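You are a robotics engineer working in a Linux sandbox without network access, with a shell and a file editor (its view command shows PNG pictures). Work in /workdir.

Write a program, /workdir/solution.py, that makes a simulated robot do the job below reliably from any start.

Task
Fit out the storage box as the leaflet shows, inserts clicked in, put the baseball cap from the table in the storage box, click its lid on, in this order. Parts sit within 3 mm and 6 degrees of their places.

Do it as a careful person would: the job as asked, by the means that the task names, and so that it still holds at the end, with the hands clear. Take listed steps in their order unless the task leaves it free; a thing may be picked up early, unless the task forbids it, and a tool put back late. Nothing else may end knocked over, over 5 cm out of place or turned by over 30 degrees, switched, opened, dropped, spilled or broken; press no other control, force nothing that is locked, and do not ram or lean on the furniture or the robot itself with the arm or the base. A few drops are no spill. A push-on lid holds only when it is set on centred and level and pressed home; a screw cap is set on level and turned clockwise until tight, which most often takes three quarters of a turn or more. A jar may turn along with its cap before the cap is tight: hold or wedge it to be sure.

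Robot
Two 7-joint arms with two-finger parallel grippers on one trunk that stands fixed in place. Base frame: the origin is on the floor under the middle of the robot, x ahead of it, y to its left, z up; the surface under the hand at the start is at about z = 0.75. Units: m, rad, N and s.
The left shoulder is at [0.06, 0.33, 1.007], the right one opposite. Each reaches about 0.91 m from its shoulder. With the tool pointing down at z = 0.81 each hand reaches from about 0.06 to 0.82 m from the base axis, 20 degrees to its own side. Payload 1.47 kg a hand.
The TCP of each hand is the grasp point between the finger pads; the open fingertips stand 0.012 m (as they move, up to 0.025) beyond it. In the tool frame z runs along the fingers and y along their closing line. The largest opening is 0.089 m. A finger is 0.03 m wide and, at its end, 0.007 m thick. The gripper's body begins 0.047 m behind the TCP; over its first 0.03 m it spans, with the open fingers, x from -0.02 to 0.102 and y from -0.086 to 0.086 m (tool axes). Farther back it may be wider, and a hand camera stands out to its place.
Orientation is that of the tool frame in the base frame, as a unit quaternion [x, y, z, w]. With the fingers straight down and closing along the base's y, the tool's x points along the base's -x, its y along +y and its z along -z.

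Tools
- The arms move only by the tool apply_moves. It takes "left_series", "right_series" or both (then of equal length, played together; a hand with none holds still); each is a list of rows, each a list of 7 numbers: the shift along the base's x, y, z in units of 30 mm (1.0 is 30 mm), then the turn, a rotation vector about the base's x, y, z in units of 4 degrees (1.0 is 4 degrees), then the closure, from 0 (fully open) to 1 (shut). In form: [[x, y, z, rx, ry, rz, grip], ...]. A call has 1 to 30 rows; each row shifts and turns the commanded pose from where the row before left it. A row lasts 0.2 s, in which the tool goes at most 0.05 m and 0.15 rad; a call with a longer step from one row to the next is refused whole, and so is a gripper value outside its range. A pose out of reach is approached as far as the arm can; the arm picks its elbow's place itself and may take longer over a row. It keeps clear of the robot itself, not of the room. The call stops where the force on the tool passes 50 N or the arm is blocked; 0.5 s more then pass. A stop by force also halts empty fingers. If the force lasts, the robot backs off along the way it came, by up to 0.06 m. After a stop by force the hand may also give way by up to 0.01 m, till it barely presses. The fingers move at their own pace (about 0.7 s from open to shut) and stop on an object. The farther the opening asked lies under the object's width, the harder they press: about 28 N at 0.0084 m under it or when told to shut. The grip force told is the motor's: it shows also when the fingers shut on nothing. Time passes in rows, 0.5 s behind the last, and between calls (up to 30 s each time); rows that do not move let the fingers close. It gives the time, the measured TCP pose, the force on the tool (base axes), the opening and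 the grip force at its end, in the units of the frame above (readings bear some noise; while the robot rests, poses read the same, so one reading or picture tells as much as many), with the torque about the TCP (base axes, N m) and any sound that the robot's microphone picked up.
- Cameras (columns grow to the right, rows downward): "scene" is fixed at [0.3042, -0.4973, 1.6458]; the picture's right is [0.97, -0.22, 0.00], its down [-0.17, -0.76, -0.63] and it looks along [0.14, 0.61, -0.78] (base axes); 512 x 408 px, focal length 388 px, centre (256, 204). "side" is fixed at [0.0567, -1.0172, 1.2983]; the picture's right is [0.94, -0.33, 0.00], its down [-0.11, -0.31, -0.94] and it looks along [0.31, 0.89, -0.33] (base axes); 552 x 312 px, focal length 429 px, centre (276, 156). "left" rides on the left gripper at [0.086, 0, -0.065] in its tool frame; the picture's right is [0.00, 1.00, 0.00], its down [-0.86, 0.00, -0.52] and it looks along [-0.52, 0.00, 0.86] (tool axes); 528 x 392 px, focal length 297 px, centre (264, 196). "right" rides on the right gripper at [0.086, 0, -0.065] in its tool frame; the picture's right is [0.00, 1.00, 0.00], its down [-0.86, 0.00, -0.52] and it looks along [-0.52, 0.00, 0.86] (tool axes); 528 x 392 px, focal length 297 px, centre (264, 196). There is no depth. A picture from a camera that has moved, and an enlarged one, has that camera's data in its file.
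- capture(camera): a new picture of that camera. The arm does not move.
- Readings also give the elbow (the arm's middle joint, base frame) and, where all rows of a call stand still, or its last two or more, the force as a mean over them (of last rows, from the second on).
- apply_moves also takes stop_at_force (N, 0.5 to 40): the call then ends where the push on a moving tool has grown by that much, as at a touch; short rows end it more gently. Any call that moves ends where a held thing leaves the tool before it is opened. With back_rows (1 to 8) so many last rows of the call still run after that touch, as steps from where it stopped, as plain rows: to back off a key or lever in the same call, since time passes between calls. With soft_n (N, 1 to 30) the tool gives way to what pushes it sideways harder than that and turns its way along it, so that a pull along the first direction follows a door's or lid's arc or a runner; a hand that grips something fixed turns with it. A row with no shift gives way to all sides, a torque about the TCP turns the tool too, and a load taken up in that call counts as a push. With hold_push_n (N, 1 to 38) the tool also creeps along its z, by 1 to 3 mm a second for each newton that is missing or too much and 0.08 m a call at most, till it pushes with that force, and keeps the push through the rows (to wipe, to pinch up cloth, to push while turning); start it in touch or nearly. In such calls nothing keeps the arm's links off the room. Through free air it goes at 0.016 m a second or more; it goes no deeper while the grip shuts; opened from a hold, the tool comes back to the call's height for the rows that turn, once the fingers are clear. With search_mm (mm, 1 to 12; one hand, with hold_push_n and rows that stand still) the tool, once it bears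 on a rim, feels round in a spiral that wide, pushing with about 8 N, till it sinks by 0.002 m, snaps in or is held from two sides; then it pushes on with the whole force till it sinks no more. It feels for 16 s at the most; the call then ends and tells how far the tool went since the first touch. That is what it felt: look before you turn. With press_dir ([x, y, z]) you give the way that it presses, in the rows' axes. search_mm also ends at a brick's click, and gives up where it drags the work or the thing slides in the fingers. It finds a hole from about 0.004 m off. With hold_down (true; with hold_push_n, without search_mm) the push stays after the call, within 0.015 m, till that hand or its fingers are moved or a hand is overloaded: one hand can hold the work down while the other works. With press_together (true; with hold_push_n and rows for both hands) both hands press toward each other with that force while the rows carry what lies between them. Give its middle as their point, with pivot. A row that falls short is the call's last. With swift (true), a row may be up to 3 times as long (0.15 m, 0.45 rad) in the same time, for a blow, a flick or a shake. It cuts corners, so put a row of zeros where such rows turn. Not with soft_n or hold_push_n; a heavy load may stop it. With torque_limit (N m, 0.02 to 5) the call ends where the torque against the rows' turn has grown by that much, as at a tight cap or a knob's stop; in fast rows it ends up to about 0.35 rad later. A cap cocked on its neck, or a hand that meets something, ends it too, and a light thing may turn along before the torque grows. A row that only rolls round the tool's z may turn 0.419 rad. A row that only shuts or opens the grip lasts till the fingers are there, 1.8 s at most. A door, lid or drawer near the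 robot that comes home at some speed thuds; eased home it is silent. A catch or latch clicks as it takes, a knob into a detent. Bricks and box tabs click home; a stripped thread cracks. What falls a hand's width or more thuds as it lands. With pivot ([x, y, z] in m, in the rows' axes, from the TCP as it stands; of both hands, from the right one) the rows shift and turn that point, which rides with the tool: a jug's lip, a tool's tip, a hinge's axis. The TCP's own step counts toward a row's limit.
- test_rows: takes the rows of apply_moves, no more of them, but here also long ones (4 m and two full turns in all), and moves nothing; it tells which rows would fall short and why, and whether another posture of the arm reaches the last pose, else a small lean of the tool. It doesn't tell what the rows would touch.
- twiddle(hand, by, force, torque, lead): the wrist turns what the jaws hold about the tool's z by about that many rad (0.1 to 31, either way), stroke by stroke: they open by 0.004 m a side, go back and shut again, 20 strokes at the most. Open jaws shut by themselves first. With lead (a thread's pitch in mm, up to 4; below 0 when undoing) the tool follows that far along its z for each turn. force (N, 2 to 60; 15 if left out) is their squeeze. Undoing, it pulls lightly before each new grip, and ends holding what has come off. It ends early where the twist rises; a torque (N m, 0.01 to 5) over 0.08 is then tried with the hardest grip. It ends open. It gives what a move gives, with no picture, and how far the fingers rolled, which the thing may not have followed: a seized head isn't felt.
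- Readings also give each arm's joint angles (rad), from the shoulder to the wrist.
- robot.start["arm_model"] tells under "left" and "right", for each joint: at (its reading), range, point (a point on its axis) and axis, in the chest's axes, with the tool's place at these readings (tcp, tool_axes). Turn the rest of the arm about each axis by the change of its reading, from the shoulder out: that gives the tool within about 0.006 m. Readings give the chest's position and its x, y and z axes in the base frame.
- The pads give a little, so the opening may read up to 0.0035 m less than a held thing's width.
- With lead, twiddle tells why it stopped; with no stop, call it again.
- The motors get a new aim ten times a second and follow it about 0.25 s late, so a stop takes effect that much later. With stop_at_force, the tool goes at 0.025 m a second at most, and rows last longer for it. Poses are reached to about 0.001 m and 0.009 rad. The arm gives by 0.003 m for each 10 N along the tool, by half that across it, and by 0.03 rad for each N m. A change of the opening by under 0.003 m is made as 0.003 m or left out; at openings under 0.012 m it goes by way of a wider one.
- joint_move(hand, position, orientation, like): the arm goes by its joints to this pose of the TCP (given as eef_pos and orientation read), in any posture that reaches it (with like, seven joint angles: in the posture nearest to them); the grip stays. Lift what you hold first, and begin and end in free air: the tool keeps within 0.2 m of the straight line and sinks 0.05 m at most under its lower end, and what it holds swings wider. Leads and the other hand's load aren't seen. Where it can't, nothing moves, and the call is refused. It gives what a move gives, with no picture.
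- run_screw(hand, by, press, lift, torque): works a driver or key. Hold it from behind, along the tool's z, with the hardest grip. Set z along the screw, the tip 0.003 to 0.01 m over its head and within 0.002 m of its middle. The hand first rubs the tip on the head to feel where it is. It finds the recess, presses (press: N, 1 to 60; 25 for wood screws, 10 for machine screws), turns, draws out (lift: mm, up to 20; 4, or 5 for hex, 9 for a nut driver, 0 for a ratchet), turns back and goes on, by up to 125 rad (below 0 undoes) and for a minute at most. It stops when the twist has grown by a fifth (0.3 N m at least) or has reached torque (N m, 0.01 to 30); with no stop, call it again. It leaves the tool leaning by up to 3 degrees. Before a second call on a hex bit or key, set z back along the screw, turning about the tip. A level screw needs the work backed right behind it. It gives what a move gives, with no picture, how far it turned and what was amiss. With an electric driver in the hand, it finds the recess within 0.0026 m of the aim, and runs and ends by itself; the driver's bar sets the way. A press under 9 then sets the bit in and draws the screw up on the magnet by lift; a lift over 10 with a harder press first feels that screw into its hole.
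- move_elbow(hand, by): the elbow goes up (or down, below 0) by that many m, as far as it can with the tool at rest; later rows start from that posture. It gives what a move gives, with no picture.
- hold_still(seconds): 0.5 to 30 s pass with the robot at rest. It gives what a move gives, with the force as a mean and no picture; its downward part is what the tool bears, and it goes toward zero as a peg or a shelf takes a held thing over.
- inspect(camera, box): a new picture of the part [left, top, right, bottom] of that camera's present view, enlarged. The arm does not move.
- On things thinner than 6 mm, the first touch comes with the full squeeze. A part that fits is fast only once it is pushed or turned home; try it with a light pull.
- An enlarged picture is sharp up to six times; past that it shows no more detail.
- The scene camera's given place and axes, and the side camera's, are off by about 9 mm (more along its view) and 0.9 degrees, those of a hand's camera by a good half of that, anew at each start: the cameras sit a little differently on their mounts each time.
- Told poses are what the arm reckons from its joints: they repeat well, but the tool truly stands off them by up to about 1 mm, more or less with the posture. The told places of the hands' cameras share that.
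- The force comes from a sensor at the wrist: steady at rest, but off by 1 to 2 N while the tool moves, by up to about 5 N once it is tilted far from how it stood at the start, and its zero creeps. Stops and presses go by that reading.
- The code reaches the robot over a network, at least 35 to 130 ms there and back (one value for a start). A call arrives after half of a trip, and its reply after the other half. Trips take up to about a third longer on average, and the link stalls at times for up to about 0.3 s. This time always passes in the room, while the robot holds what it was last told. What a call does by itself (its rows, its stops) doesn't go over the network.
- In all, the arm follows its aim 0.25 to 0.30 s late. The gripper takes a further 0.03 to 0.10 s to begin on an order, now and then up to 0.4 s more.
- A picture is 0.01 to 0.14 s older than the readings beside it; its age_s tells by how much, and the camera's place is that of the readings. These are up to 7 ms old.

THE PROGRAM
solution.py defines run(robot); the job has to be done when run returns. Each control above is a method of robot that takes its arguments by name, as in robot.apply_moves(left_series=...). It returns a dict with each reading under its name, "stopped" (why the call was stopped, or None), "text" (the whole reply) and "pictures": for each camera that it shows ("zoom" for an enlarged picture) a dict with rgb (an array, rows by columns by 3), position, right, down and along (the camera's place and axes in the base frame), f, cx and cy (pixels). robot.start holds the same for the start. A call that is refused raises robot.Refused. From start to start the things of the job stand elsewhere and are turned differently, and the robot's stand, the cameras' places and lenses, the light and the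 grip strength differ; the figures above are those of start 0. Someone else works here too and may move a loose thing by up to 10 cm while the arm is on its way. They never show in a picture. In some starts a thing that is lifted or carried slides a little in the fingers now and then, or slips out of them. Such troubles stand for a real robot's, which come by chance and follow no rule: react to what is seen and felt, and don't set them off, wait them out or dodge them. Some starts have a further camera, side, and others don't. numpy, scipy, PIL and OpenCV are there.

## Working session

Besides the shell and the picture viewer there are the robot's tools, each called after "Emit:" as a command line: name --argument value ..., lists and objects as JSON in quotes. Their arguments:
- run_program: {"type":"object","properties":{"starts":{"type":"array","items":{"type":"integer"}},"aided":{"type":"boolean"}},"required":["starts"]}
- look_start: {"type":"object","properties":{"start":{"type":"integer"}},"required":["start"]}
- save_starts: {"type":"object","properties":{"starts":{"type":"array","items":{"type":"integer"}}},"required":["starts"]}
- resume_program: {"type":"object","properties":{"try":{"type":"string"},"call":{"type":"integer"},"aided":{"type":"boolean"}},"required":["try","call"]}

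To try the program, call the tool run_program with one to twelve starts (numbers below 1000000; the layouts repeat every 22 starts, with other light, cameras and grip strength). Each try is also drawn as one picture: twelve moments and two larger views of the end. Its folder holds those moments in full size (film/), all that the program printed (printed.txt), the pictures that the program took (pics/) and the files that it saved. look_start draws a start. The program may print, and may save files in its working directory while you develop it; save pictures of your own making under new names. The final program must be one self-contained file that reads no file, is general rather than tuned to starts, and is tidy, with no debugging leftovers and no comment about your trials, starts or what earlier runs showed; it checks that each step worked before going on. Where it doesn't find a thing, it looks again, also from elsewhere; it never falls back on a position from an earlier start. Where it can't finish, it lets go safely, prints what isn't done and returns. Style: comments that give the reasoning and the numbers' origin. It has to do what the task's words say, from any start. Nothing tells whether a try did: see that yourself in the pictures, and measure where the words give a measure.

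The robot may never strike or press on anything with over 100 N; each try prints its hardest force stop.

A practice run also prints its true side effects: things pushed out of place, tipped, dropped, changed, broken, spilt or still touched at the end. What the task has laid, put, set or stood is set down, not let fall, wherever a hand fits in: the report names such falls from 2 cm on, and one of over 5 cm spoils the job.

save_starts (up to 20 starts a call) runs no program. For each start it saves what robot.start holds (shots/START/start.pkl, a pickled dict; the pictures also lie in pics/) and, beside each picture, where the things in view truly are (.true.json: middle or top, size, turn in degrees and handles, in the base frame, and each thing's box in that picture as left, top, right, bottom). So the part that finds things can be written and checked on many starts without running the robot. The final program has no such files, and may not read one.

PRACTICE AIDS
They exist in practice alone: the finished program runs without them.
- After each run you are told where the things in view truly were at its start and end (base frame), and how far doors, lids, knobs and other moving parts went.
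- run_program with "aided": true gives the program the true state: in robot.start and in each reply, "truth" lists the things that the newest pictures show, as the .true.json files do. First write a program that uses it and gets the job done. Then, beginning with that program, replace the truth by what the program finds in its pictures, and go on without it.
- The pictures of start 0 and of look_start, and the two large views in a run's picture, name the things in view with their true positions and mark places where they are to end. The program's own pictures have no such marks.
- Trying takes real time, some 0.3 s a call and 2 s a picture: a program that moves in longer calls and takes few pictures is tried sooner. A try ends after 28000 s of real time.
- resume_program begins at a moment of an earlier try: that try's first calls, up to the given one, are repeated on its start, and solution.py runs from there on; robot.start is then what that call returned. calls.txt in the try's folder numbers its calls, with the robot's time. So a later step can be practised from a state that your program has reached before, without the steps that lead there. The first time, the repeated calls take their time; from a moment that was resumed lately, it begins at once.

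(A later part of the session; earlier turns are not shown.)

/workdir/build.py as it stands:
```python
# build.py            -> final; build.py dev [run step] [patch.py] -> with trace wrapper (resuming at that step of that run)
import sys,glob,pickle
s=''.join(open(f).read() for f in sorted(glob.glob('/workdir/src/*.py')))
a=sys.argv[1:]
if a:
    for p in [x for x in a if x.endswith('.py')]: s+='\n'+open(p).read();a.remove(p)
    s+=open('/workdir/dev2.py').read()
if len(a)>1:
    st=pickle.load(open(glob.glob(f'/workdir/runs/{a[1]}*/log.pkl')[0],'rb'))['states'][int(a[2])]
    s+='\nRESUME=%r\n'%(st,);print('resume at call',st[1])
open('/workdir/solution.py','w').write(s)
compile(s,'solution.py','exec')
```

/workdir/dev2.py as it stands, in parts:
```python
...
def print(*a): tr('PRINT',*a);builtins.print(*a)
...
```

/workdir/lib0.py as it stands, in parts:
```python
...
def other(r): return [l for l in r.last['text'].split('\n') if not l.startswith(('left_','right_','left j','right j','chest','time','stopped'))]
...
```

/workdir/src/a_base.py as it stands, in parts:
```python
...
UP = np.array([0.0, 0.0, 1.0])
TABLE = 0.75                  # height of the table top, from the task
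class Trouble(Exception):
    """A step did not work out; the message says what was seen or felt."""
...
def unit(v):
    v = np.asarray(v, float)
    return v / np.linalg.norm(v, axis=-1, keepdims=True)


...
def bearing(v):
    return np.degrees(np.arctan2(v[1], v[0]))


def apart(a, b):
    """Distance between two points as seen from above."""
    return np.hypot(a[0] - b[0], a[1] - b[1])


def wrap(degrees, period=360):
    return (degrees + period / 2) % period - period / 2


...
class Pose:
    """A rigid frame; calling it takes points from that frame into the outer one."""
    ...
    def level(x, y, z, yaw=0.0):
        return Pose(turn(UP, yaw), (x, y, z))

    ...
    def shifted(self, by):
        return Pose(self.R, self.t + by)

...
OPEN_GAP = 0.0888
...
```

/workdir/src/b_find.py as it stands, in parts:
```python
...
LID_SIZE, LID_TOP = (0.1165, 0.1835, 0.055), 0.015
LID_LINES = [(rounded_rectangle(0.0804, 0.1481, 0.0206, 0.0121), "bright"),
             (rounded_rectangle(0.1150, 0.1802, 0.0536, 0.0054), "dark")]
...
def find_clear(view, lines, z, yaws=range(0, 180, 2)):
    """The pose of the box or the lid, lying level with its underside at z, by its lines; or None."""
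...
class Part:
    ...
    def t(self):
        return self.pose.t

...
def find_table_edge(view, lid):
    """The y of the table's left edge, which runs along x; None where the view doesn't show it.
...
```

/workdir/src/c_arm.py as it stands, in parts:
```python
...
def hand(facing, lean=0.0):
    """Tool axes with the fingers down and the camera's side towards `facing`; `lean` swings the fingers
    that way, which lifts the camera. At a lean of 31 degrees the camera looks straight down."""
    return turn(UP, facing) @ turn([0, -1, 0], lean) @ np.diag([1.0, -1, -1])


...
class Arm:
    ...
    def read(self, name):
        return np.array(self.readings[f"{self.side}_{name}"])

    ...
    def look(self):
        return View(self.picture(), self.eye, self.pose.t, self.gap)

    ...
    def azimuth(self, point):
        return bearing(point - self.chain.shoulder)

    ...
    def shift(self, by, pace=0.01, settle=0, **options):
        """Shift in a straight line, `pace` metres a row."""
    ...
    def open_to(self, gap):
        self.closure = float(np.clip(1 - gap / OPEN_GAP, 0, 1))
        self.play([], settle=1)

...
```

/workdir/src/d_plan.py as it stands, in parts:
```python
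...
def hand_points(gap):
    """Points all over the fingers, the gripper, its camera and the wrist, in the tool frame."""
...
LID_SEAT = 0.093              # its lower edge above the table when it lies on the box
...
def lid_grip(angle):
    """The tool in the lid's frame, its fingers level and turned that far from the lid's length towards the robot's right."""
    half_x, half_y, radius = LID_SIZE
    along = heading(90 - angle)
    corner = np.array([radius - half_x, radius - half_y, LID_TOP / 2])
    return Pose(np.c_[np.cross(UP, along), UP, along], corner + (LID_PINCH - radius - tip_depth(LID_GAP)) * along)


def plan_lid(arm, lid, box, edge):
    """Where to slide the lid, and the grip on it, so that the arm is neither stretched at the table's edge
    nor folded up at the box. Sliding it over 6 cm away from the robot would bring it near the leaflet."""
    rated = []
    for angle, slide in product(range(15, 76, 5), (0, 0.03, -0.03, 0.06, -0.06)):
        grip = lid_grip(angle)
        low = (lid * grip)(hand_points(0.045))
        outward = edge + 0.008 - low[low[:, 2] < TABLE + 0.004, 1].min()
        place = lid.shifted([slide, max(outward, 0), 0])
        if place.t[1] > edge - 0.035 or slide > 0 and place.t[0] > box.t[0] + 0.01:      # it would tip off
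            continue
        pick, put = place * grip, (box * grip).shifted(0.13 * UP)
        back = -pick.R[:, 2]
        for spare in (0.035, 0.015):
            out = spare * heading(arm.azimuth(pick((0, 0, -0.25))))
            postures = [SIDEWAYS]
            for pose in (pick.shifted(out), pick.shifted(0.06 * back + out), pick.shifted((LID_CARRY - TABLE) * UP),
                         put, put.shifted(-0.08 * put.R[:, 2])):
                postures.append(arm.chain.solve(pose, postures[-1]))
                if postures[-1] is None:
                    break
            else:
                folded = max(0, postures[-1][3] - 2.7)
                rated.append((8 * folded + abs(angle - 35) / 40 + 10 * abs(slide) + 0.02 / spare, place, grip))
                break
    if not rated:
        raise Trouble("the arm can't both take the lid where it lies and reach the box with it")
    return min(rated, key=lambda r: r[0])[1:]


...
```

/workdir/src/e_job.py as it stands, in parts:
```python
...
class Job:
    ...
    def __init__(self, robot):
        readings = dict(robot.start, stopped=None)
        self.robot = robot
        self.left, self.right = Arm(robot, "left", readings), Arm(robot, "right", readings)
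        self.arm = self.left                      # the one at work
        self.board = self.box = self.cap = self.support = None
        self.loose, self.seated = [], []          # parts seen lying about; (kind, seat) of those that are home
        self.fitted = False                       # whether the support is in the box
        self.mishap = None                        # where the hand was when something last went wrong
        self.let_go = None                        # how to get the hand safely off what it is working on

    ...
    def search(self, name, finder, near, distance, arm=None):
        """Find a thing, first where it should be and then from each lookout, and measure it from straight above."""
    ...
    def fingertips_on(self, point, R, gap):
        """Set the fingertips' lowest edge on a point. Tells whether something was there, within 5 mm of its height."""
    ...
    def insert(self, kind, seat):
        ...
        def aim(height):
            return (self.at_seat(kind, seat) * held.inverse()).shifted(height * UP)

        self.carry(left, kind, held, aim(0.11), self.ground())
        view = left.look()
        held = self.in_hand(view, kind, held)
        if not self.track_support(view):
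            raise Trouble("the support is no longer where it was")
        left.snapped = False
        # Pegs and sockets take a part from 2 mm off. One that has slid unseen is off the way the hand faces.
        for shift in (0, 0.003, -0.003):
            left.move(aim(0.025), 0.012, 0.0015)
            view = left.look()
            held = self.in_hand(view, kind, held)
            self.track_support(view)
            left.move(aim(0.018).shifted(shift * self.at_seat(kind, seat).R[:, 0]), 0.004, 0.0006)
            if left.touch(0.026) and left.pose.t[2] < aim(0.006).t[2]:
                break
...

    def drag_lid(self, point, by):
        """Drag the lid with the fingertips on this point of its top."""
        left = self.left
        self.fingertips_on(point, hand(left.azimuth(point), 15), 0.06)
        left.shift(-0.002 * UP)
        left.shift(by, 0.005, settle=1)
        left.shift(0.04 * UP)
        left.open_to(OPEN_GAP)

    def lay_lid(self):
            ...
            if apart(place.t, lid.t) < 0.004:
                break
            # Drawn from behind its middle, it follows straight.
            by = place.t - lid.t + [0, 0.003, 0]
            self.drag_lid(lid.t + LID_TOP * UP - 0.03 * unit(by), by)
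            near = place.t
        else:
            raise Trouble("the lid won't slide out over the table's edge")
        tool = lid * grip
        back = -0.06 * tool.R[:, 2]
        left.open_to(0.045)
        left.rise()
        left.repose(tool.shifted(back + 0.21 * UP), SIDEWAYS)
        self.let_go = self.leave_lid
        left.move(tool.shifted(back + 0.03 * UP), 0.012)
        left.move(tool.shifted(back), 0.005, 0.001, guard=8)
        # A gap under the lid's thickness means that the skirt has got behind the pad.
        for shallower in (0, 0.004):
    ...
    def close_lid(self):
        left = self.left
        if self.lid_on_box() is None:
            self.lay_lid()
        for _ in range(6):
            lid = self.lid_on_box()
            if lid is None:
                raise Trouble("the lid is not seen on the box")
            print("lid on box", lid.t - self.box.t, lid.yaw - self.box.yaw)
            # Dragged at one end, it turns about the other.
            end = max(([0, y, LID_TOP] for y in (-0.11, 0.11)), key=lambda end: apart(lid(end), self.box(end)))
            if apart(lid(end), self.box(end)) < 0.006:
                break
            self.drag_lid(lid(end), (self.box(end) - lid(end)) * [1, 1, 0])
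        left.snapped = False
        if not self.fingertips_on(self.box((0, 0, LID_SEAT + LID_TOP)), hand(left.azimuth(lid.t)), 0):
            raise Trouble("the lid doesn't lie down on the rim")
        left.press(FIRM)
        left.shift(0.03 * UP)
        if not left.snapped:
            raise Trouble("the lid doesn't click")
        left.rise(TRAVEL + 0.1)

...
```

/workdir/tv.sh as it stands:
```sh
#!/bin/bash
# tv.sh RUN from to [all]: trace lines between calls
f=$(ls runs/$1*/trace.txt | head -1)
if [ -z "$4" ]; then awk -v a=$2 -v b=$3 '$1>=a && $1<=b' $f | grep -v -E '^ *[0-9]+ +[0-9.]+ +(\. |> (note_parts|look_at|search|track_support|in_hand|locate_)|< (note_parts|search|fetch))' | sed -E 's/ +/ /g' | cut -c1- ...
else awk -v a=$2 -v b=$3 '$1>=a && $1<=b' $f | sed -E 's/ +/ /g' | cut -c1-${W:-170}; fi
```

```bash
cd /workdir
python3 - <<'EOF'
def sub(f,a,b):
    s=open(f).read(); assert s.count(a)==1,(f,a,s.count(a)); open(f,'w').write(s.replace(a,b))
d='src/d_plan.py'
sub(d,'''def plan_lid(arm, lid, box, edge):
    """Where to slide the lid, and the grip on it, so that the arm is neither stretched at the table's edge
    nor folded up at the box. Sliding it over 6 cm away from the robot would bring it near the leaflet."""
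    rated = []
    for angle, slide in product(range(15, 76, 5), (0, 0.03, -0.03, 0.06, -0.06)):
        grip = lid_grip(angle)
        low = (lid * grip)(hand_points(0.045))
        outward = edge + 0.008 - low[low[:, 2] < TABLE + 0.004, 1].min()
        place = lid.shifted([slide, max(outward, 0), 0])
        if place.t[1] > edge - 0.035 or slide > 0 and place.t[0] > box.t[0] + 0.01:      # it would tip off
            continue
''','''def plan_lid(arm, lid, box, edge, nearest_x):
    """Where to slide the lid, and the grip on it, so that the arm is neither stretched at the table's edge
    nor folded up at the box. Nearer than nearest_x it would stand out over the table's near edge as well,
    and tip; farther than the box it would come near the leaflet."""
    rated = []
    if abs(wrap(lid.yaw + 90)) > 8:
        lid = Pose.level(*lid.t, -90)
    slides = [x - lid.t[0] for x in [lid.t[0], *np.arange(nearest_x, box.t[0], 0.03)] if x > nearest_x - 0.01]
    for angle, slide in product(range(15, 76, 5), slides):
        grip = lid_grip(angle)
        low = (lid * grip)(hand_points(0.045))
        outward = edge + 0.008 - low[low[:, 2] < TABLE + 0.004, 1].min()
        place = lid.shifted([slide, max(outward, min(0, edge - 0.04 - lid.t[1])), 0])
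        if place.t[1] > edge - 0.035:            # it would tip off
            continue
''')
e='src/e_job.py'
s=open(e).read()
a=s.index('    def drag_lid(self')
b=s.index("        tool = lid * grip\n")
s=s[:a]+'''    def drag_lid(self, lid, goal, askew):
        """Drag the lid towards a pose with the fingertips on its top. Spread, they keep it from turning.
        If it is askew by over that many degrees, they are shut and draw one end, which turns it about the other."""
        left, point, gap = self.left, (0, 0, LID_TOP), 0.06
        if abs(wrap(lid.yaw - goal.yaw)) > askew:
            point, gap = max(([0, y, LID_TOP] for y in (-0.11, 0.11)), key=lambda end: apart(lid(end), goal(end))), 0
        by = (goal(point) - lid(point)) * [1, 1, 0]
        # The fingertips stay on the side that has the table or the rim under it.
        start = lid(point) - 0.03 * unit(by)
        if not self.fingertips_on(start, hand(left.azimuth(start), 15), gap):
            raise Trouble("the lid is not felt where it was seen")
        left.shift(-0.002 * UP)
        left.shift(by + 0.002 * unit(by), 0.005, settle=1)
        left.shift(0.04 * UP)
        left.open_to(OPEN_GAP)

    def lay_lid(self):
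        left = self.left
        near = self.box.t + [-0.05, 0.3, 0]
        for _ in range(6):
            lid = self.search("lid", lambda view: find_clear(view, LID_LINES, TABLE), near, 0.36, left)
            edge = find_table_edge(left.look(), lid)
            if edge is None:
                raise Trouble("the table's edge is not seen beside the lid")
            # The table is known to be under the board, and under the lid where that lay at first.
            self.nearest_lid = self.nearest_lid or min(lid.t[0], self.board.t[0] - 0.1 + LID_SIZE[1])
            place, grip = plan_lid(left, lid, self.box, edge, self.nearest_lid)
            print("lid", lid.t, lid.yaw, edge, place.t - lid.t, 90 - bearing(grip.R[:, 2]))
            if apart(place.t, lid.t) < 0.004 and abs(wrap(place.yaw - lid.yaw)) < 1:
                break
            self.drag_lid(lid, place, 1)
            near = place.t
        else:
            raise Trouble("the lid won't slide out over the table's edge")
'''+s[b:]
a=s.index("            # Dragged at one end, it turns about the other.")
b=s.index("        left.snapped = False\n        if not self.fingertips_on(self.box((0, 0, LID_SEAT")
s=s[:a]+'''            if max(apart(lid(end), self.box(end)) for end in ([0, -0.11, 0], [0, 0.11, 0])) < 0.006:
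                break
            self.drag_lid(lid, self.box, 1.5)
'''+s[b:]
s=s.replace("        self.mishap = None                        #","        self.nearest_lid = None                   # the least x at which the lid's near end is on the table\n        self.mishap = None                        #")
open(e,'w').write(s)
EOF
python3 build.py dev
```

```text
(no output)
```

Emit:
run_program --starts '[0,1,2,3]' --aided true

```text
start 0: the program ran to its end; ended at 1037 s after 664 calls; force stops 0; side effects: none; picture: runs/037_start0/film.png
truly, at the start (base frame, m): storage box middle [0.652, 0.4, 0.8], turned -90.0 degrees; crown support middle [0.503, 0.096, 0.779], turned -41.0 degrees; brim rest middle [0.39, -0.218, 0.768], turned 0.0 degrees; cedar ring middle [0.386, -0.114, 0.766], turned -89.0 degrees; drying capsule middle [0.552, -0.114, 0.768], turned 98.0 degrees; cedar ring middle [0.467, -0.126, 0.766], turned -17.0 degrees; drying capsule middle [0.509, -0.277, 0.76], turned 45.0 degrees; baseball cap middle [0.766, 0.153, 0.766], its own corners [[0.63, 0.236, 0.754], [0.63, 0.09, 0.758], [0.843, 0.073, 0.77], [0.841, 0.204, 0.754]], 72% lying open; storage box top [0.652, 0.4, 0.753], turned -90.0 degrees; box lid middle [0.598, 0.713, 0.758], turned -92.0 degrees; cap storage board middle [0.455, 0.012, 0.754], turned -89.0 degrees
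truly, at the end (base frame, m): storage box middle [0.658, 0.397, 0.8], turned -90.0 degrees; crown support middle [0.659, 0.397, 0.774], turned -90.0 degrees; brim rest middle [0.561, 0.396, 0.765], turned -90.0 degrees; cedar ring middle [0.667, 0.397, 0.763], turned -29.0 degrees; drying capsule middle [0.623, 0.396, 0.77], turned -119.0 degrees; cedar ring middle [0.751, 0.397, 0.763], turned 28.0 degrees; drying capsule middle [0.709, 0.397, 0.77], turned -103.0 degrees; baseball cap middle [0.672, 0.403, 0.792], its own corners [[0.525, 0.436, 0.771], [0.578, 0.305, 0.755], [0.774, 0.382, 0.78], [0.713, 0.439, 0.786]], 55% lying open; storage box top [0.658, 0.397, 0.753], turned -90.0 degrees; box lid middle [0.664, 0.396, 0.854], turned -90.0 degrees; cap storage leaflet middle [0.968, 0.47, 0.883], turned -88.0 degrees; cap brush middle [0.609, -0.528, 0.766], turned -62.0 degrees
fitting a brim rest: what the left hand held has slipped out
fitting a brim rest: what the left hand held has slipped out
fitting a drying capsule: what the left hand held has slipped out
check brim rest 0.96875 [-0.0008 -0.0001 -0.0012] True
check cedar ring 1.0 [-0.0002 -0.      0.0051] True
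check cedar ring 1.0 [0.0005 0.0001 0.0005] True
check drying capsule 1.0 [-0.0008  0.0008 -0.0003] True
check drying capsule 1.0 [ 0.0006  0.0007 -0.0007] True
cap pinch [0.7634 0.1608 0.7797] 0.0028 2.5
putting in the cap: the fingers caught no cloth
cap pinch [0.7643 0.1605 0.7797] 0.0028 6.0
cap in box [0.0691 0.1142]
lid [0.597  0.7154 0.75  ] -91.22478514297337 0.8000627225266399 [0.     0.0349 0.    ] 20.0
lid [0.5983 0.7492 0.75  ] -91.49104448794942 0.8007136378243835 [0.     0.0011 0.    ] 20.0
lid pinch 0.0148
lid lifted 0.0112
lid on box [ 0.0052 -0.0036  0.1   ] 0.3983153583875918
clicking the lid on: the lid is not seen on the box
clicking the lid on: the lid is not seen on the box
clicking the lid on: the lid is not seen on the box
lid on box [-0.0005 -0.      0.1   ] -0.7454655416233891
clicking the lid on: the lid doesn't lie down on the rim
lid on box [-0.0003  0.0013  0.093 ] -0.1824703332912776
clicking the lid on: the lid doesn't click
lid on box [-0.0001  0.0009  0.093 ] -0.24702314135323888
clicking the lid on: the lid doesn't click
lid on box [0.0016 0.0013 0.093 ] -0.3046717237888572
clicking the lid on: the lid doesn't click
Not done: clicking the lid on

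start 1: the program ran to its end; ended at 965 s after 645 calls; force stops 0; side effects: none; picture: runs/037_start1/film.png
truly, at the start (base frame, m): storage box middle [0.663, 0.208, 0.8], turned -88.0 degrees; crown support middle [0.536, -0.069, 0.779], turned 111.0 degrees; brim rest middle [0.441, -0.383, 0.768], turned -176.0 degrees; cedar ring middle [0.405, -0.318, 0.766], turned -72.0 degrees; drying capsule middle [0.543, -0.332, 0.768], turned 6.0 degrees; cedar ring middle [0.461, -0.297, 0.766], turned -91.0 degrees; drying capsule middle [0.579, -0.361, 0.76], turned 8.0 degrees; baseball cap middle [0.761, -0.054, 0.771], its own corners [[0.623, 0.027, 0.768], [0.624, -0.12, 0.764], [0.839, -0.131, 0.764], [0.835, 0.0, 0.753]], 72% lying open; storage box top [0.663, 0.208, 0.753], turned -88.0 degrees; box lid middle [0.6, 0.52, 0.758], turned -90.0 degrees; cap storage board middle [0.464, -0.172, 0.754], turned -91.0 degrees
truly, at the end (base frame, m): storage box middle [0.671, 0.202, 0.8], turned -90.0 degrees; crown support middle [0.671, 0.202, 0.774], turned -89.0 degrees; brim rest middle [0.573, 0.201, 0.765], turned 91.0 degrees; cedar ring middle [0.763, 0.203, 0.763], turned -9.0 degrees; drying capsule middle [0.635, 0.202, 0.77], turned 172.0 degrees; cedar ring middle [0.679, 0.202, 0.763], turned -73.0 degrees; drying capsule middle [0.721, 0.203, 0.77], turned 172.0 degrees; baseball cap middle [0.685, 0.213, 0.794], its own corners [[0.534, 0.239, 0.77], [0.593, 0.11, 0.755], [0.784, 0.188, 0.78], [0.729, 0.271, 0.794]], 62% lying open; storage box top [0.671, 0.202, 0.753], turned -90.0 degrees; box lid middle [0.671, 0.202, 0.85], turned -90.0 degrees; cap storage leaflet middle [0.98, 0.278, 0.883], turned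 -92.0 degrees; cap brush middle [0.609, -0.728, 0.766], turned -62.0 degrees
fitting a drying capsule: the drying capsule doesn't click in this way up
check brim rest 1.0 [-0.0007  0.0007 -0.0009] True
check cedar ring 1.0 [-0.0001  0.      0.0031] True
check cedar ring 1.0 [ 0.0006  0.     -0.0003] True
check drying capsule 1.0 [-0.0009  0.0003 -0.001 ] True
check drying capsule 1.0 [ 0.0006  0.0003 -0.0023] True
cap pinch [ 0.7409 -0.0571  0.7809] 0.0025 28.3
cap in box [0.0677 0.1129]
lid [0.6004 0.5191 0.75  ] -90.12176257574629 0.5984636819960064 [0.     0.0223 0.    ] 45.0
lid [0.6013 0.5408 0.75  ] -90.41562586925482 0.5983303981684828 [0. 0. 0.] 45.0
lid pinch 0.0147
lid lifted 0.0105
lid on box [0.0002 0.0018 0.093 ] -0.37816631239985554
The box is fitted out, the cap is in it and the lid is clicked on.

start 2: the program ran to its end; ended at 138 s after 109 calls; force stops 0; side effects: none; picture: runs/037_start2/film.png
truly, at the start (base frame, m): storage box middle [0.609, 0.341, 0.8], turned -92.0 degrees; crown support middle [0.412, 0.105, 0.779], turned 85.0 degrees; brim rest middle [0.334, -0.244, 0.768], turned -165.0 degrees; cedar ring middle [0.508, -0.238, 0.766], turned -157.0 degrees; drying capsule middle [0.536, -0.087, 0.76], turned 22.0 degrees; cedar ring middle [0.462, -0.092, 0.766], turned 160.0 degrees; drying capsule middle [0.445, -0.176, 0.768], turned -174.0 degrees; baseball cap middle [0.711, 0.098, 0.766], its own corners [[0.572, 0.177, 0.758], [0.576, 0.031, 0.756], [0.789, 0.021, 0.77], [0.785, 0.153, 0.756]], 73% lying open; storage box top [0.609, 0.341, 0.753], turned -92.0 degrees; box lid middle [0.565, 0.657, 0.758], turned -94.0 degrees; cap storage board middle [0.415, -0.035, 0.754], turned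 -90.0 degrees
truly, at the end (base frame, m): storage box middle [0.609, 0.341, 0.8], turned -92.0 degrees; crown support middle [0.608, 0.342, 0.774], turned -93.0 degrees; brim rest middle [0.334, -0.244, 0.768], turned -165.0 degrees; cedar ring middle [0.508, -0.238, 0.766], turned -157.0 degrees; drying capsule middle [0.536, -0.087, 0.76], turned 22.0 degrees; cedar ring middle [0.462, -0.092, 0.766], turned 160.0 degrees; drying capsule middle [0.445, -0.176, 0.768], turned -174.0 degrees; baseball cap middle [0.714, 0.1, 0.764], its own corners [[0.577, 0.181, 0.753], [0.58, 0.034, 0.753], [0.793, 0.023, 0.772], [0.788, 0.153, 0.755]], 73% lying open; storage box top [0.609, 0.341, 0.753], turned -92.0 degrees; box lid middle [0.565, 0.657, 0.758], turned -94.0 degrees; cap storage board middle [0.415, -0.035, 0.754], turned -90.0 degrees; cap brush middle [0.559, -0.578, 0.766], turned -62.0 degrees; lint roller roll middle [0.572, -0.757, 0.776], turned to 0.0 degrees (shut 0.0, open 360.0); lint roller middle [0.565, -0.808, 0.776], turned 82.0 degrees
truly, parts that move: lint roller roll turns from 0 (shut) to 360 (open) degrees: 0 at the start, 0 to 0 on the way, 0 at the end
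fitting a brim rest: the left hand stopped 17 mm short (out of reach)
fitting a brim rest: the left hand stopped 62 mm short (out of reach)
fitting a brim rest: the left hand stopped 40 mm short (out of reach)
fitting a brim rest: the left hand stopped 40 mm short (out of reach)
fitting a brim rest: the left hand stopped 40 mm short (out of reach)
fitting a brim rest: the left hand stopped 40 mm short (out of reach)
fitting a brim rest: the left hand stopped 40 mm short (out of reach)
Not done: fitting a brim rest; fitting a cedar ring; fitting a cedar ring; fitting a drying capsule; fitting a drying capsule; checking the inserts; centring the crown support; putting in the cap; clicking the lid on

start 3: the program ran to its end; ended at 895 s after 567 calls; force stops 0; side effects: none; picture: runs/037_start3/film.png
truly, at the start (base frame, m): storage box middle [0.613, 0.358, 0.8], turned -88.0 degrees; crown support middle [0.477, 0.045, 0.779], turned 113.0 degrees; brim rest middle [0.404, -0.266, 0.768], turned 156.0 degrees; cedar ring middle [0.368, -0.158, 0.766], turned -15.0 degrees; drying capsule middle [0.55, -0.223, 0.76], turned 3.0 degrees; cedar ring middle [0.448, -0.181, 0.766], turned 91.0 degrees; drying capsule middle [0.48, -0.117, 0.768], turned 67.0 degrees; baseball cap middle [0.711, 0.097, 0.769], its own corners [[0.573, 0.177, 0.76], [0.575, 0.031, 0.767], [0.79, 0.021, 0.766], [0.786, 0.151, 0.754]], 73% lying open; storage box top [0.613, 0.358, 0.753], turned -88.0 degrees; box lid middle [0.55, 0.67, 0.758], turned -90.0 degrees; cap storage board middle [0.415, -0.022, 0.754], turned -87.0 degrees
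truly, at the end (base frame, m): storage box middle [0.621, 0.352, 0.8], turned -89.0 degrees; crown support middle [0.621, 0.353, 0.774], turned -89.0 degrees; brim rest middle [0.523, 0.351, 0.765], turned 91.0 degrees; cedar ring middle [0.629, 0.353, 0.763], turned 46.0 degrees; drying capsule middle [0.671, 0.354, 0.77], turned 120.0 degrees; cedar ring middle [0.713, 0.355, 0.763], turned 152.0 degrees; drying capsule middle [0.585, 0.352, 0.77], turned -164.0 degrees; baseball cap middle [0.631, 0.36, 0.791], its own corners [[0.483, 0.391, 0.769], [0.538, 0.259, 0.755], [0.737, 0.336, 0.791], [0.68, 0.386, 0.756]], 58% lying open; storage box top [0.621, 0.352, 0.753], turned -89.0 degrees; box lid middle [0.621, 0.352, 0.85], turned -89.0 degrees; cap brush middle [0.559, -0.578, 0.766], turned -62.0 degrees; lint roller roll middle [0.572, -0.757, 0.776], turned to 0.0 degrees (shut 0.0, open 360.0); cap storage leaflet middle [0.922, 0.403, 0.883], turned -89.0 degrees; lint roller middle [0.565, -0.808, 0.776], turned 82.0 degrees
truly, parts that move: lint roller roll turns from 0 (shut) to 360 (open) degrees: 0 at the start, 0 to 0 on the way, 0 at the end
fitting a brim rest: what the left hand held has slipped out
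fitting a drying capsule: what the left hand held has slipped out
fitting a drying capsule: what the left hand held has slipped out
check brim rest 1.0 [-0.0008  0.0007 -0.001 ] True
check cedar ring 1.0 [-0.      0.0001  0.0033] True
check cedar ring 1.0 [0.0005 0.0001 0.0002] True
check drying capsule 1.0 [-0.0008  0.0004 -0.0014] True
check drying capsule 1.0 [ 0.0008  0.0006 -0.0023] True
cap pinch [0.7292 0.1459 0.7807] 0.0023 28.0
cap in box [0.0689 0.1153]
lid [0.5507 0.6705 0.75  ] -89.94783411889671 0.7494707752865732 [0.    0.026 0.   ] 35.0
lid [0.5512 0.6962 0.75  ] -89.66580800247311 0.7493298828887092 [0.    0.001 0.   ] 35.0
lid pinch 0.0149
lid lifted 0.0116
lid on box [0.0004 0.0015 0.093 ] -0.3802107420475238
The box is fitted out, the cap is in it and the lid is clicked on.
```

```bash
cd /workdir
W=260 ./tv.sh 037_start2 50 80 all | grep -v PIC | cut -c1-260
```

```text
 50 86.7 . l joint 0 [0.5679 0.3433 1.0096] F [ 0.4 -0.1 0. ] g 0.0887 0.1 
 51 87.7 . l apply 2 [0.5682 0.3433 1.0095] F [ 0.2 -0.4 -0.1] g 0.0887 0.0 
 52 87.7 < search P([0.6087 0.3431 0.7518] yaw -92.7 tilt 0.1)
 52 87.7 < locate_support SupportP([0.6087 0.3431 0.7518] yaw -92.7 tilt 0.1)0.00
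 52 87.7 > locate_cap [0.6864 0.0969 0.77 ]
 52 87.7 > search cap . [0.6864 0.0969 0.77 ] 0.3600 left
 52 87.7 > look_at [0.6864 0.0969 0.77 ] 0.3600 left
 52 87.7 > repose P([0.6461 0.0969 1.0097] yaw 0.0 tilt 148.8)
 53 90.6 . l joint 0 [0.6455 0.0979 1.0096] F [ 0. -0.3 0.1] g 0.0887 0.2 
 54 92.4 . l apply 2 [0.6464 0.0959 1.0097] F [ 0.1 -0.4 0.2] g 0.0887 0.0 
 55 92.4 < search Cap([0.692 0.0984 0.77 ] pinch [0.698 0.1094 0.77 ] yaw -11)
 55 92.4 ==== step 2 fitting a brim rest
 55 92.4 > insert Rest [0 -0.0980]
 55 92.4 > fetch Rest
 55 92.4 > seek Rest
 55 92.4 > search brim rest . [ 0.3335 -0.2432 0.7606] 0.2500
 55 92.4 > look_at [ 0.3335 -0.2432 0.7606] 0.2500 None
 55 92.4 > repose P([ 0.2932 -0.2432 0.96 ] yaw 0.0 tilt 148.8)
 56 95.3 . l joint 0 [ 0.2941 -0.2424 0.9596] F [-0.1 -0.2 -0.1] g 0.0887 0.0 
 57 97.5 . l apply 6 [ 0.2924 -0.2434 0.9168] F [ 0.1 -0.3 0.1] g 0.0887 0.0 ['left hand out of reach, approached as far as the arm can: row 4 (row 4: the arm would meet the other arm; short by 0.004 m and 0.0 rad)']
 58 98.4 . l apply 3 [ 0.2925 -0.2434 0.9167] F [ 0.1 -0.1 0. ] g 0.0887 0.0 ['left hand out of reach, approached as far as the arm can: row 1 (row 1: the arm would meet the other arm; short by 0.007 m and 0.0 rad)']
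 59 99.2 . l apply 3 [ 0.2926 -0.2434 0.9167] F [ 0.1 -0.2 0. ] g 0.0887 0.1 ['left hand out of reach, approached as far as the arm can: row 1 (row 1: the arm would meet the other arm; short by 0.008 m and 0.0 rad)']
 60 100.1 . l apply 3 [ 0.2925 -0.2434 0.9167] F [0. 0. 0.] g 0.0887 0.0 ['left hand out of reach, approached as far as the arm can: row 1 (row 1: the arm would meet the other arm; short by 0.008 m and 0.0 rad)']
 60 100.1 PRINT fitting a brim rest: the left hand stopped 17 mm short (out of reach)
 60 100.1 > recover
 61 101.0 . l apply 1 [ 0.2926 -0.2434 0.9167] F [ 0.1 -0.1 0.1] g 0.0887 0.1 
 62 102.2 . l apply 3 [ 0.2924 -0.2442 0.9591] F [ 0.3 -0.4 -0.1] g 0.0887 0.0 
 63 103.1 . l apply 1 [ 0.2925 -0.2443 0.9589] F [ 0.2 -0.2 -0.1] g 0.0887 0.1 
 63 103.1 > insert Rest [0 -0.0980]
 63 103.1 > fetch Rest
 63 103.1 > seek Rest
 63 103.1 > search brim rest . [ 0.2925 -0.2434 0.9167] 0.2500
 63 103.1 > look_at [ 0.2925 -0.2434 0.9167] 0.2500 None
 63 103.1 > repose P([ 0.2522 -0.2434 0.96 ] yaw 0.0 tilt 148.8)
 65 104.2 . l apply 3 [ 0.271 -0.2433 0.96 ] F [ 0.2 -0.2 -0.1] g 0.0887 0.1 ['left hand out of reach, approached as far as the arm can: row 2 (row 2: the arm would meet the other arm; short by 0.019 m and 0.0 rad)']
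 66 105.1 . l apply 2 [ 0.2712 -0.2434 0.9599] F [ 0.1 -0.1 0.3] g 0.0887 0.0 ['left hand out of reach, approached as far as the arm can: row 1 (row 1: the arm would meet the other arm; short by 0.019 m and 0.0 rad)']
 67 106.0 . l apply 2 [ 0.2712 -0.2434 0.9599] F [ 0. -0.1 0.1] g 0.0887 0.1 ['left hand out of reach, approached as far as the arm can: row 1 (row 1: the arm would meet the other arm; short by 0.019 m and 0.0 rad)']
 68 106.8 . l apply 2 [ 0.2712 -0.2434 0.9599] F [ 0. -0.1 0.1] g 0.0887 0.0 ['left hand out of reach, approached as far as the arm can: row 1 (row 1: the arm would meet the other arm; short by 0.019 m and 0.0 rad)']
 69 107.7 . l apply 7 [ 0.2699 -0.2431 0.9589] F [ 0. -0.2 0.1] g 0.0887 0.1 ['left hand out of reach, approached as far as the arm can: row 1 (row 1: the arm would meet the other arm; short by 0.009 m and 0.0 rad)']
 70 108.5 . l apply 7 [ 0.27 -0.2431 0.959 ] F [ 0. -0.2 -0.1] g 0.0887 0.1 ['left hand out of reach, approached as far as the arm can: row 1 (row 1: the arm would meet the other arm; short by 0.01 m and 0.0 rad)']
 71 109.4 . l apply 7 [ 0.27 -0.2431 0.959 ] F [-0.1 -0.2 0.1] g 0.0887 0.1 ['left hand out of reach, approached as far as the arm can: row 1 (row 1: the arm would meet the other arm; short by 0.01 m and 0.0 rad)']
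 72 110.2 . l apply 7 [ 0.27 -0.2431 0.959 ] F [ 0.1 -0.4 0.2] g 0.0887 0.0 ['left hand out of reach, approached as far as the arm can: row 1 (row 1: the arm would meet the other arm; short by 0.01 m and 0.0 rad)']
 72 110.2 PRINT fitting a brim rest: the left hand stopped 62 mm short (out of reach)
 72 110.2 > recover
 73 111.1 . l apply 1 [ 0.27 -0.2431 0.959 ] F [-0.1 -0.2 0.1] g 0.0887 0.1 
 74 112.0 . l apply 1 [ 0.27 -0.2431 0.959 ] F [ 0. -0.3 0. ] g 0.0887 0.0 
 74 112.0 > insert Rest [0 -0.0980]
 74 112.0 > fetch Rest
 74 112.0 > seek Rest
 74 112.0 > search brim rest . [ 0.27 -0.2431 0.959 ] 0.2500
 74 112.0 > look_at [ 0.27 -0.2431 0.959 ] 0.2500 None
 74 112.0 > repose P([ 0.2297 -0.2431 0.96 ] yaw 0.0 tilt 148.8)
 76 112.9 . l apply 3 [ 0.27 -0.2431 0.959 ] F [ 0.1 -0.2 0. ] g 0.0887 0.1 ['left hand out of reach, approached as far as the arm can: row 1 (row 1: the arm would meet the other arm; short by 0.02 m and 0.0 rad)']
 77 113.8 . l apply 3 [ 0.27 -0.2431 0.959 ] F [ 0. -0.2 -0.1] g 0.0887 0.0 ['left hand out of reach, approached as far as the arm can: row 1 (row 1: the arm would meet the other arm; short by 0.02 m and 0.0 rad)']
 78 114.6 . l apply 3 [ 0.27 -0.2431 0.959 ] F [0. 0. 0.] g 0.0887 0.1 ['left hand out of reach, approached as far as the arm can: row 1 (row 1: the arm would meet the other arm; short by 0.02 m and 0.0 rad)']
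 79 115.5 . l apply 3 [ 0.27 -0.2431 0.959 ] F [ 0.1 -0.1 0.1] g 0.0887 0.1 ['left hand out of reach, approached as far as the arm can: row 1 (row 1: the arm would meet the other arm; short by 0.02 m and 0.0 rad)']
 79 115.5 PRINT fitting a brim rest: the left hand stopped 40 mm short (out of reach)
 79 115.5 > recover
 80 116.3 . l apply 1 [ 0.27 -0.2431 0.959 ] F [ 0.1 -0.2 -0.1] g 0.0887 0.0 
```

```bash
cd /workdir && grep -n "lay_lid" runs/037_start0/trace.txt | head -1; W=200 ./tv.sh 037_start0 535 625 all | grep -v -E "track_support|look_at|repose|joint" | cut -c1-200
```

```text
860: 472  738.0   > lay_lid
 535 864.8 . l apply 2 [0.6885 0.3807 0.9604] F [-0.1 -0.1 -0.4] g 0.0888 0.0 
 537 868.8 . l apply 2 [0.6183 0.3975 1.0798] F [-0.2 0.1 -0.7] g 0.0888 0.1 
 538 868.8 PIC 57 left box lid [0.66, 0.395, 0.857] y-90.0 t2
 538 868.8 PRINT clicking the lid on: the lid is not seen on the box
 538 868.8 > recover
 539 874.1 . l apply 1 [0.6183 0.3974 1.0796] F [-0.2 0.1 -0.7] g 0.0888 0.0 
 540 874.9 . l apply 1 [0.6183 0.3974 1.0796] F [ 0. 0.1 -0.6] g 0.0888 0.1 
 540 874.9 > close_lid
 540 874.9 > lid_on_box
 541 876.0 . l apply 2 [0.618 0.3965 1.0797] F [-0.2 0.2 -0.8] g 0.0888 0.0 
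 542 876.0 PIC 58 left 
 542 876.0 < lid_on_box P([0.6579 0.3966 0.85 ] yaw -90.0 tilt 0.0)
 542 876.0 > lid_on_box
 543 881.4 . l apply 2 [0.618 0.3965 1.0797] F [-0.6 0. -0.7] g 0.0888 0.1 
 544 881.4 PIC 59 left 
 544 881.4 PRINT clicking the lid on: the lid is not seen on the box
 544 881.4 > recover
 545 886.9 . l apply 1 [0.618 0.3964 1.0797] F [-0.1 0.1 -0.7] g 0.0888 0.0 
 546 887.8 . l apply 1 [0.618 0.3964 1.0797] F [-0.2 0.1 -0.7] g 0.0888 0.0 
 546 887.8 > close_lid
 546 887.8 > lid_on_box
 547 888.8 . l apply 2 [0.6185 0.3975 1.0795] F [-0.1 0.1 -0.5] g 0.0888 0.0 
 548 888.8 PIC 60 left 
 548 888.8 < lid_on_box P([0.6549 0.3971 0.843 ] yaw -90.0 tilt 0.0)
 548 888.8 > lid_on_box
 549 891.8 . l apply 2 [0.6189 0.3962 1.0799] F [ 0. 0. -0.7] g 0.0888 0.0 
 550 891.8 PIC 61 left 
 550 891.8 PRINT clicking the lid on: the lid is not seen on the box
 550 891.8 > recover
 551 896.6 . l apply 1 [0.6189 0.3962 1.0797] F [-0.1 0.3 -0.6] g 0.0888 0.0 
 552 897.5 . l apply 1 [0.6189 0.3962 1.0797] F [ 0.1 0.2 -0.7] g 0.0888 0.2 
 552 897.5 > close_lid
 552 897.5 > lid_on_box
 553 898.5 . l apply 2 [0.6183 0.3964 1.0795] F [ 0.2 0.3 -0.6] g 0.0888 0.1 
 554 898.5 PIC 62 left 
 554 898.5 < lid_on_box P([0.6547 0.3972 0.843 ] yaw -90.1 tilt 0.0)
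 554 898.5 > lid_on_box
 555 901.8 . l apply 2 [0.6187 0.3973 1.0802] F [-0.1 -0.3 -1. ] g 0.0888 0.0 
 556 901.8 PIC 63 left 
 556 901.8 < lid_on_box P([0.6581 0.3968 0.85 ] yaw -90.2 tilt 0.0)
 556 901.8 PRINT lid on box [-0.0005 -0. 0.1 ] -0.7454655416233891
 556 901.8 > fingertips_on [0.6586 0.3969 0.858 ] [[ 0.9938 0.1114 0. ]
 557 907.6 . l apply 1 [0.6187 0.3972 1.0799] F [ 0.2 -0.1 -0.9] g 0.0 21.7 
 559 910.8 . l apply 5 [0.6585 0.3971 0.9123] F [ 0.1 -0.3 -0.3] g 0.0 22.3 
 560 912.4 . l apply 5 [0.6585 0.3969 0.896 ] F [-0.1 -0.2 -0.5] g 0.0 22.1 
 560 912.4 > touch 0.0200
 561 914.6 . l apply 14 [0.6588 0.3967 0.8889] F [-0.1 -0.1 0.3] g 0.0 21.8 stopped in row 8 (left hand): the force on the tool changed by as much as was asked; the commanded pose now li 
 562 915.9 . l apply 3 [0.6588 0.3967 0.8888] F [-0.7 -0.2 2.5] g 0.0 22.2 
 563 916.7 . l apply 1 [0.6588 0.3967 0.8889] F [ 0. -0.3 0.2] g 0.0 21.5 
 563 916.7 < touch True
 563 916.7 < fingertips_on False
 563 916.7 PRINT clicking the lid on: the lid doesn't lie down on the rim
 563 916.7 > recover
 564 917.8 . l apply 1 [0.6587 0.3968 0.8887] F [-0.1 -0.1 -0.3] g 0.006 0.0 
 565 919.2 . l apply 4 [0.6585 0.3963 0.9598] F [ 0.3 -0.4 -0.5] g 0.006 0.0 
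 566 920.6 . l apply 1 [0.6586 0.3963 0.9597] F [ 0. -0.3 -0.5] g 0.0888 0.0 
 566 920.6 > close_lid
 566 920.6 > lid_on_box
 568 923.2 . l apply 2 [0.6182 0.3967 1.0797] F [ 0.2 0.3 -0.9] g 0.0888 0.0 
 569 923.2 PIC 64 left box lid [0.66, 0.396, 0.854] y-90.0 t1
 569 923.2 < lid_on_box P([0.6585 0.3978 0.843 ] yaw -89.6 tilt 0.0)
 569 923.2 > lid_on_box
 570 926.3 . l apply 2 [0.6183 0.3967 1.0796] F [ 0. 0.1 -0.9] g 0.0888 0.1 
 571 926.3 PIC 65 left 
 571 926.3 < lid_on_box P([0.6586 0.3979 0.843 ] yaw -89.6 tilt 0.0)
 571 926.3 PRINT lid on box [-0.0003 0.0013 0.093 ] -0.1824703332912776
 571 926.3 > fingertips_on [0.6588 0.3966 0.858 ] [[ 0.9936 0.113 0. ]
 572 929.9 . l apply 1 [0.6186 0.3966 1.0796] F [-0.2 0.1 -0.7] g 0.0 22.9 
 574 933.0 . l apply 5 [0.6594 0.3965 0.9123] F [ 0.1 -0.3 -0.6] g 0.0 23.1 
 575 934.7 . l apply 5 [0.6576 0.3966 0.8963] F [ 0.2 -0.4 -0.5] g 0.0 22.7 
 576 935.7 . l apply 2 [0.66 0.3969 0.8965] F [-0.2 -0.2 -0.3] g 0.0 22.6 
 577 936.8 . l apply 2 [0.6585 0.396 0.8962] F [-0.4 -0.3 -0.5] g 0.0 22.3 
 578 937.8 . l apply 2 [0.6586 0.3971 0.8963] F [-0.2 -0.6 -0.6] g 0.0 22.5 
 578 937.8 > touch 0.0200
 579 940.5 . l apply 14 [0.6588 0.3972 0.8861] F [ 0.1 -0.3 -0.1] g 0.0 21.9 stopped in row 10 (left hand): the force on the tool changed by as much as was asked; the commanded pose now l 
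 580 941.7 . l apply 3 [0.6589 0.3972 0.8861] F [-0.6 -0.1 2.8] g 0.0 21.8 
 581 942.6 . l apply 1 [0.659 0.3972 0.8861] F [0.2 0. 0.2] g 0.0 21.9 
 581 942.6 < touch True
 581 942.6 < fingertips_on True
 581 942.6 > press 46
 582 943.4 . l apply 1 [0.659 0.3973 0.8861] F [-1.6 -0.2 4.2] g 0.0 22.1 
 583 944.3 . l apply 1 [0.6592 0.3973 0.886 ] F [-1.7 -0.6 7.4] g 0.0 22.2 
 584 945.1 . l apply 1 [0.6595 0.3971 0.8857] F [-3.2 -0.7 12.1] g 0.0 22.1 
 585 946.0 . l apply 1 [0.6593 0.3971 0.8858] F [-1.4 -0.5 14.8] g 0.0 21.8 
 586 946.8 . l apply 1 [0.6594 0.3971 0.8857] F [-3.2 -0.5 19. ] g 0.0 21.5 
 587 947.7 . l apply 1 [0.6595 0.3972 0.8856] F [-0.3 -0.7 21.2] g 0.0 21.8 
 588 948.5 . l apply 1 [0.6595 0.3972 0.8856] F [-1.4 -1.1 25.5] g 0.0 21.9 
 589 949.4 . l apply 1 [0.6595 0.3972 0.8855] F [-2.6 -0.1 29.4] g 0.0 21.8 
 590 950.2 . l apply 1 [0.6596 0.3972 0.8855] F [ 0.5 -0.7 31.7] g 0.0 22.2 
 591 951.1 . l apply 1 [0.6596 0.3972 0.8854] F [-0.9 -0.9 35. ] g 0.0 22.0 
 592 951.9 . l apply 1 [0.6595 0.3973 0.8855] F [-3.3 -1.3 40.3] g 0.0 22.2 
 593 952.8 . l apply 1 [0.6595 0.3973 0.8855] F [-1.5 -0.5 42.3] g 0.0 21.5 
 594 953.6 . l apply 1 [0.6597 0.3972 0.8854] F [-0.7 -0.7 45.2] g 0.0 22.3 
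 595 954.7 . l apply 2 [0.6595 0.3971 0.886 ] F [-0.7 0.3 2. ] g 0.0 22.0 
 596 955.9 . l apply 3 [0.659 0.3967 0.9152] F [-0.5 -0.2 -0.4] g 0.0 22.4 
 596 955.9 PRINT clicking the lid on: the lid doesn't click
 596 955.9 > recover
 597 957.0 . l apply 1 [0.6591 0.3967 0.9152] F [-0.5 -0.2 -0.4] g 0.006 0.1 
 598 958.2 . l apply 3 [0.6597 0.3965 0.9603] F [-0.4 0. -0.6] g 0.006 0.0 
 599 959.6 . l apply 1 [0.6592 0.3966 0.9602] F [ 0. -0.1 -0.3] g 0.0884 0.0 
 599 959.6 > close_lid
 599 959.6 > lid_on_box
 601 962.4 . l apply 2 [0.6196 0.3973 1.0796] F [-0.2 0. -0.8] g 0.0884 0.0 
 602 962.4 PIC 66 left 
 602 962.4 < lid_on_box P([0.6587 0.3979 0.843 ] yaw -89.7 tilt 0.0)
 602 962.4 > lid_on_box
 603 965.8 . l apply 2 [0.6182 0.3964 1.0798] F [-0.2 0.2 -0.6] g 0.0884 0.0 
 604 965.8 PIC 67 left 
 604 965.8 < lid_on_box P([0.6589 0.3978 0.843 ] yaw -89.7 tilt 0.0)
 604 965.8 PRINT lid on box [-0.0001 0.0009 0.093 ] -0.24702314135323888
 604 965.8 > fingertips_on [0.659 0.3968 0.858 ] [[ 0.9936 0.1128 0. ]
 605 969.0 . l apply 1 [0.6182 0.3964 1.0798] F [-0.3 0.3 -0.6] g 0.0 21.1 
 607 972.1 . l apply 5 [0.6591 0.3964 0.9131] F [ 0.2 -0.2 -0.4] g 0.0 20.7 
 608 973.8 . l apply 5 [0.6594 0.3967 0.8956] F [-0.3 -0.2 -1. ] g 0.0 20.8 
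 609 974.9 . l apply 2 [0.6594 0.3969 0.8964] F [ 0. -0.2 -0.7] g 0.0 20.7 
 610 975.9 . l apply 2 [0.6584 0.3971 0.896 ] F [-0.3 0. -0.6] g 0.0 20.6 
 611 977.0 . l apply 2 [0.6595 0.3968 0.896 ] F [-0.1 -0.2 -0.4] g 0.0 20.6 
 611 977.0 > touch 0.0200
 612 979.6 . l apply 14 [0.6592 0.3966 0.8861] F [ 0.3 -0.3 -0.2] g 0.0 22.0 stopped in row 10 (left hand): the force on the tool changed by as much as was asked; the commanded pose now l 
 613 980.9 . l apply 3 [0.6592 0.3966 0.886 ] F [-1.1 -0.3 2.5] g 0.0 22.3 
 614 981.8 . l apply 1 [0.6593 0.3966 0.8861] F [0.2 0. 0. ] g 0.0 21.9 
 614 981.8 < touch True
 614 981.8 < fingertips_on True
 614 981.8 > press 46
 615 982.6 . l apply 1 [0.6593 0.3966 0.8859] F [-1.7 -0.4 4.1] g 0.0 21.7 
 616 983.4 . l apply 1 [0.6595 0.3966 0.8859] F [-1.4 -0.7 7.6] g 0.0 21.9 
 617 984.3 . l apply 1 [0.6596 0.3966 0.8858] F [-3.7 -0.6 11.9] g 0.0 22.0 
 618 985.1 . l apply 1 [0.6596 0.3967 0.8857] F [-1. 0. 14.] g 0.0 21.9 
 619 986.0 . l apply 1 [0.6596 0.3967 0.8857] F [-1.4 -0.6 18. ] g 0.0 21.8 
 620 986.8 . l apply 1 [0.66 0.397 0.8858] F [-2.7 -0.7 22.6] g 0.0 21.7 
 621 987.6 . l apply 1 [0.6598 0.397 0.8858] F [-0.4 0. 25.2] g 0.0 22.0 
 622 988.5 . l apply 1 [0.6601 0.3969 0.8856] F [-1.6 1.1 29.5] g 0.0 21.8 
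 623 989.3 . l apply 1 [0.6598 0.3969 0.8858] F [ 0.2 0.3 30.6] g 0.0 21.8 
 624 990.2 . l apply 1 [0.66 0.3971 0.8856] F [-0.7 0.4 35.5] g 0.0 22.2 
 625 991.0 . l apply 1 [0.66 0.3971 0.8856] F [-0.3 0.6 38.2] g 0.0 22.1 
```

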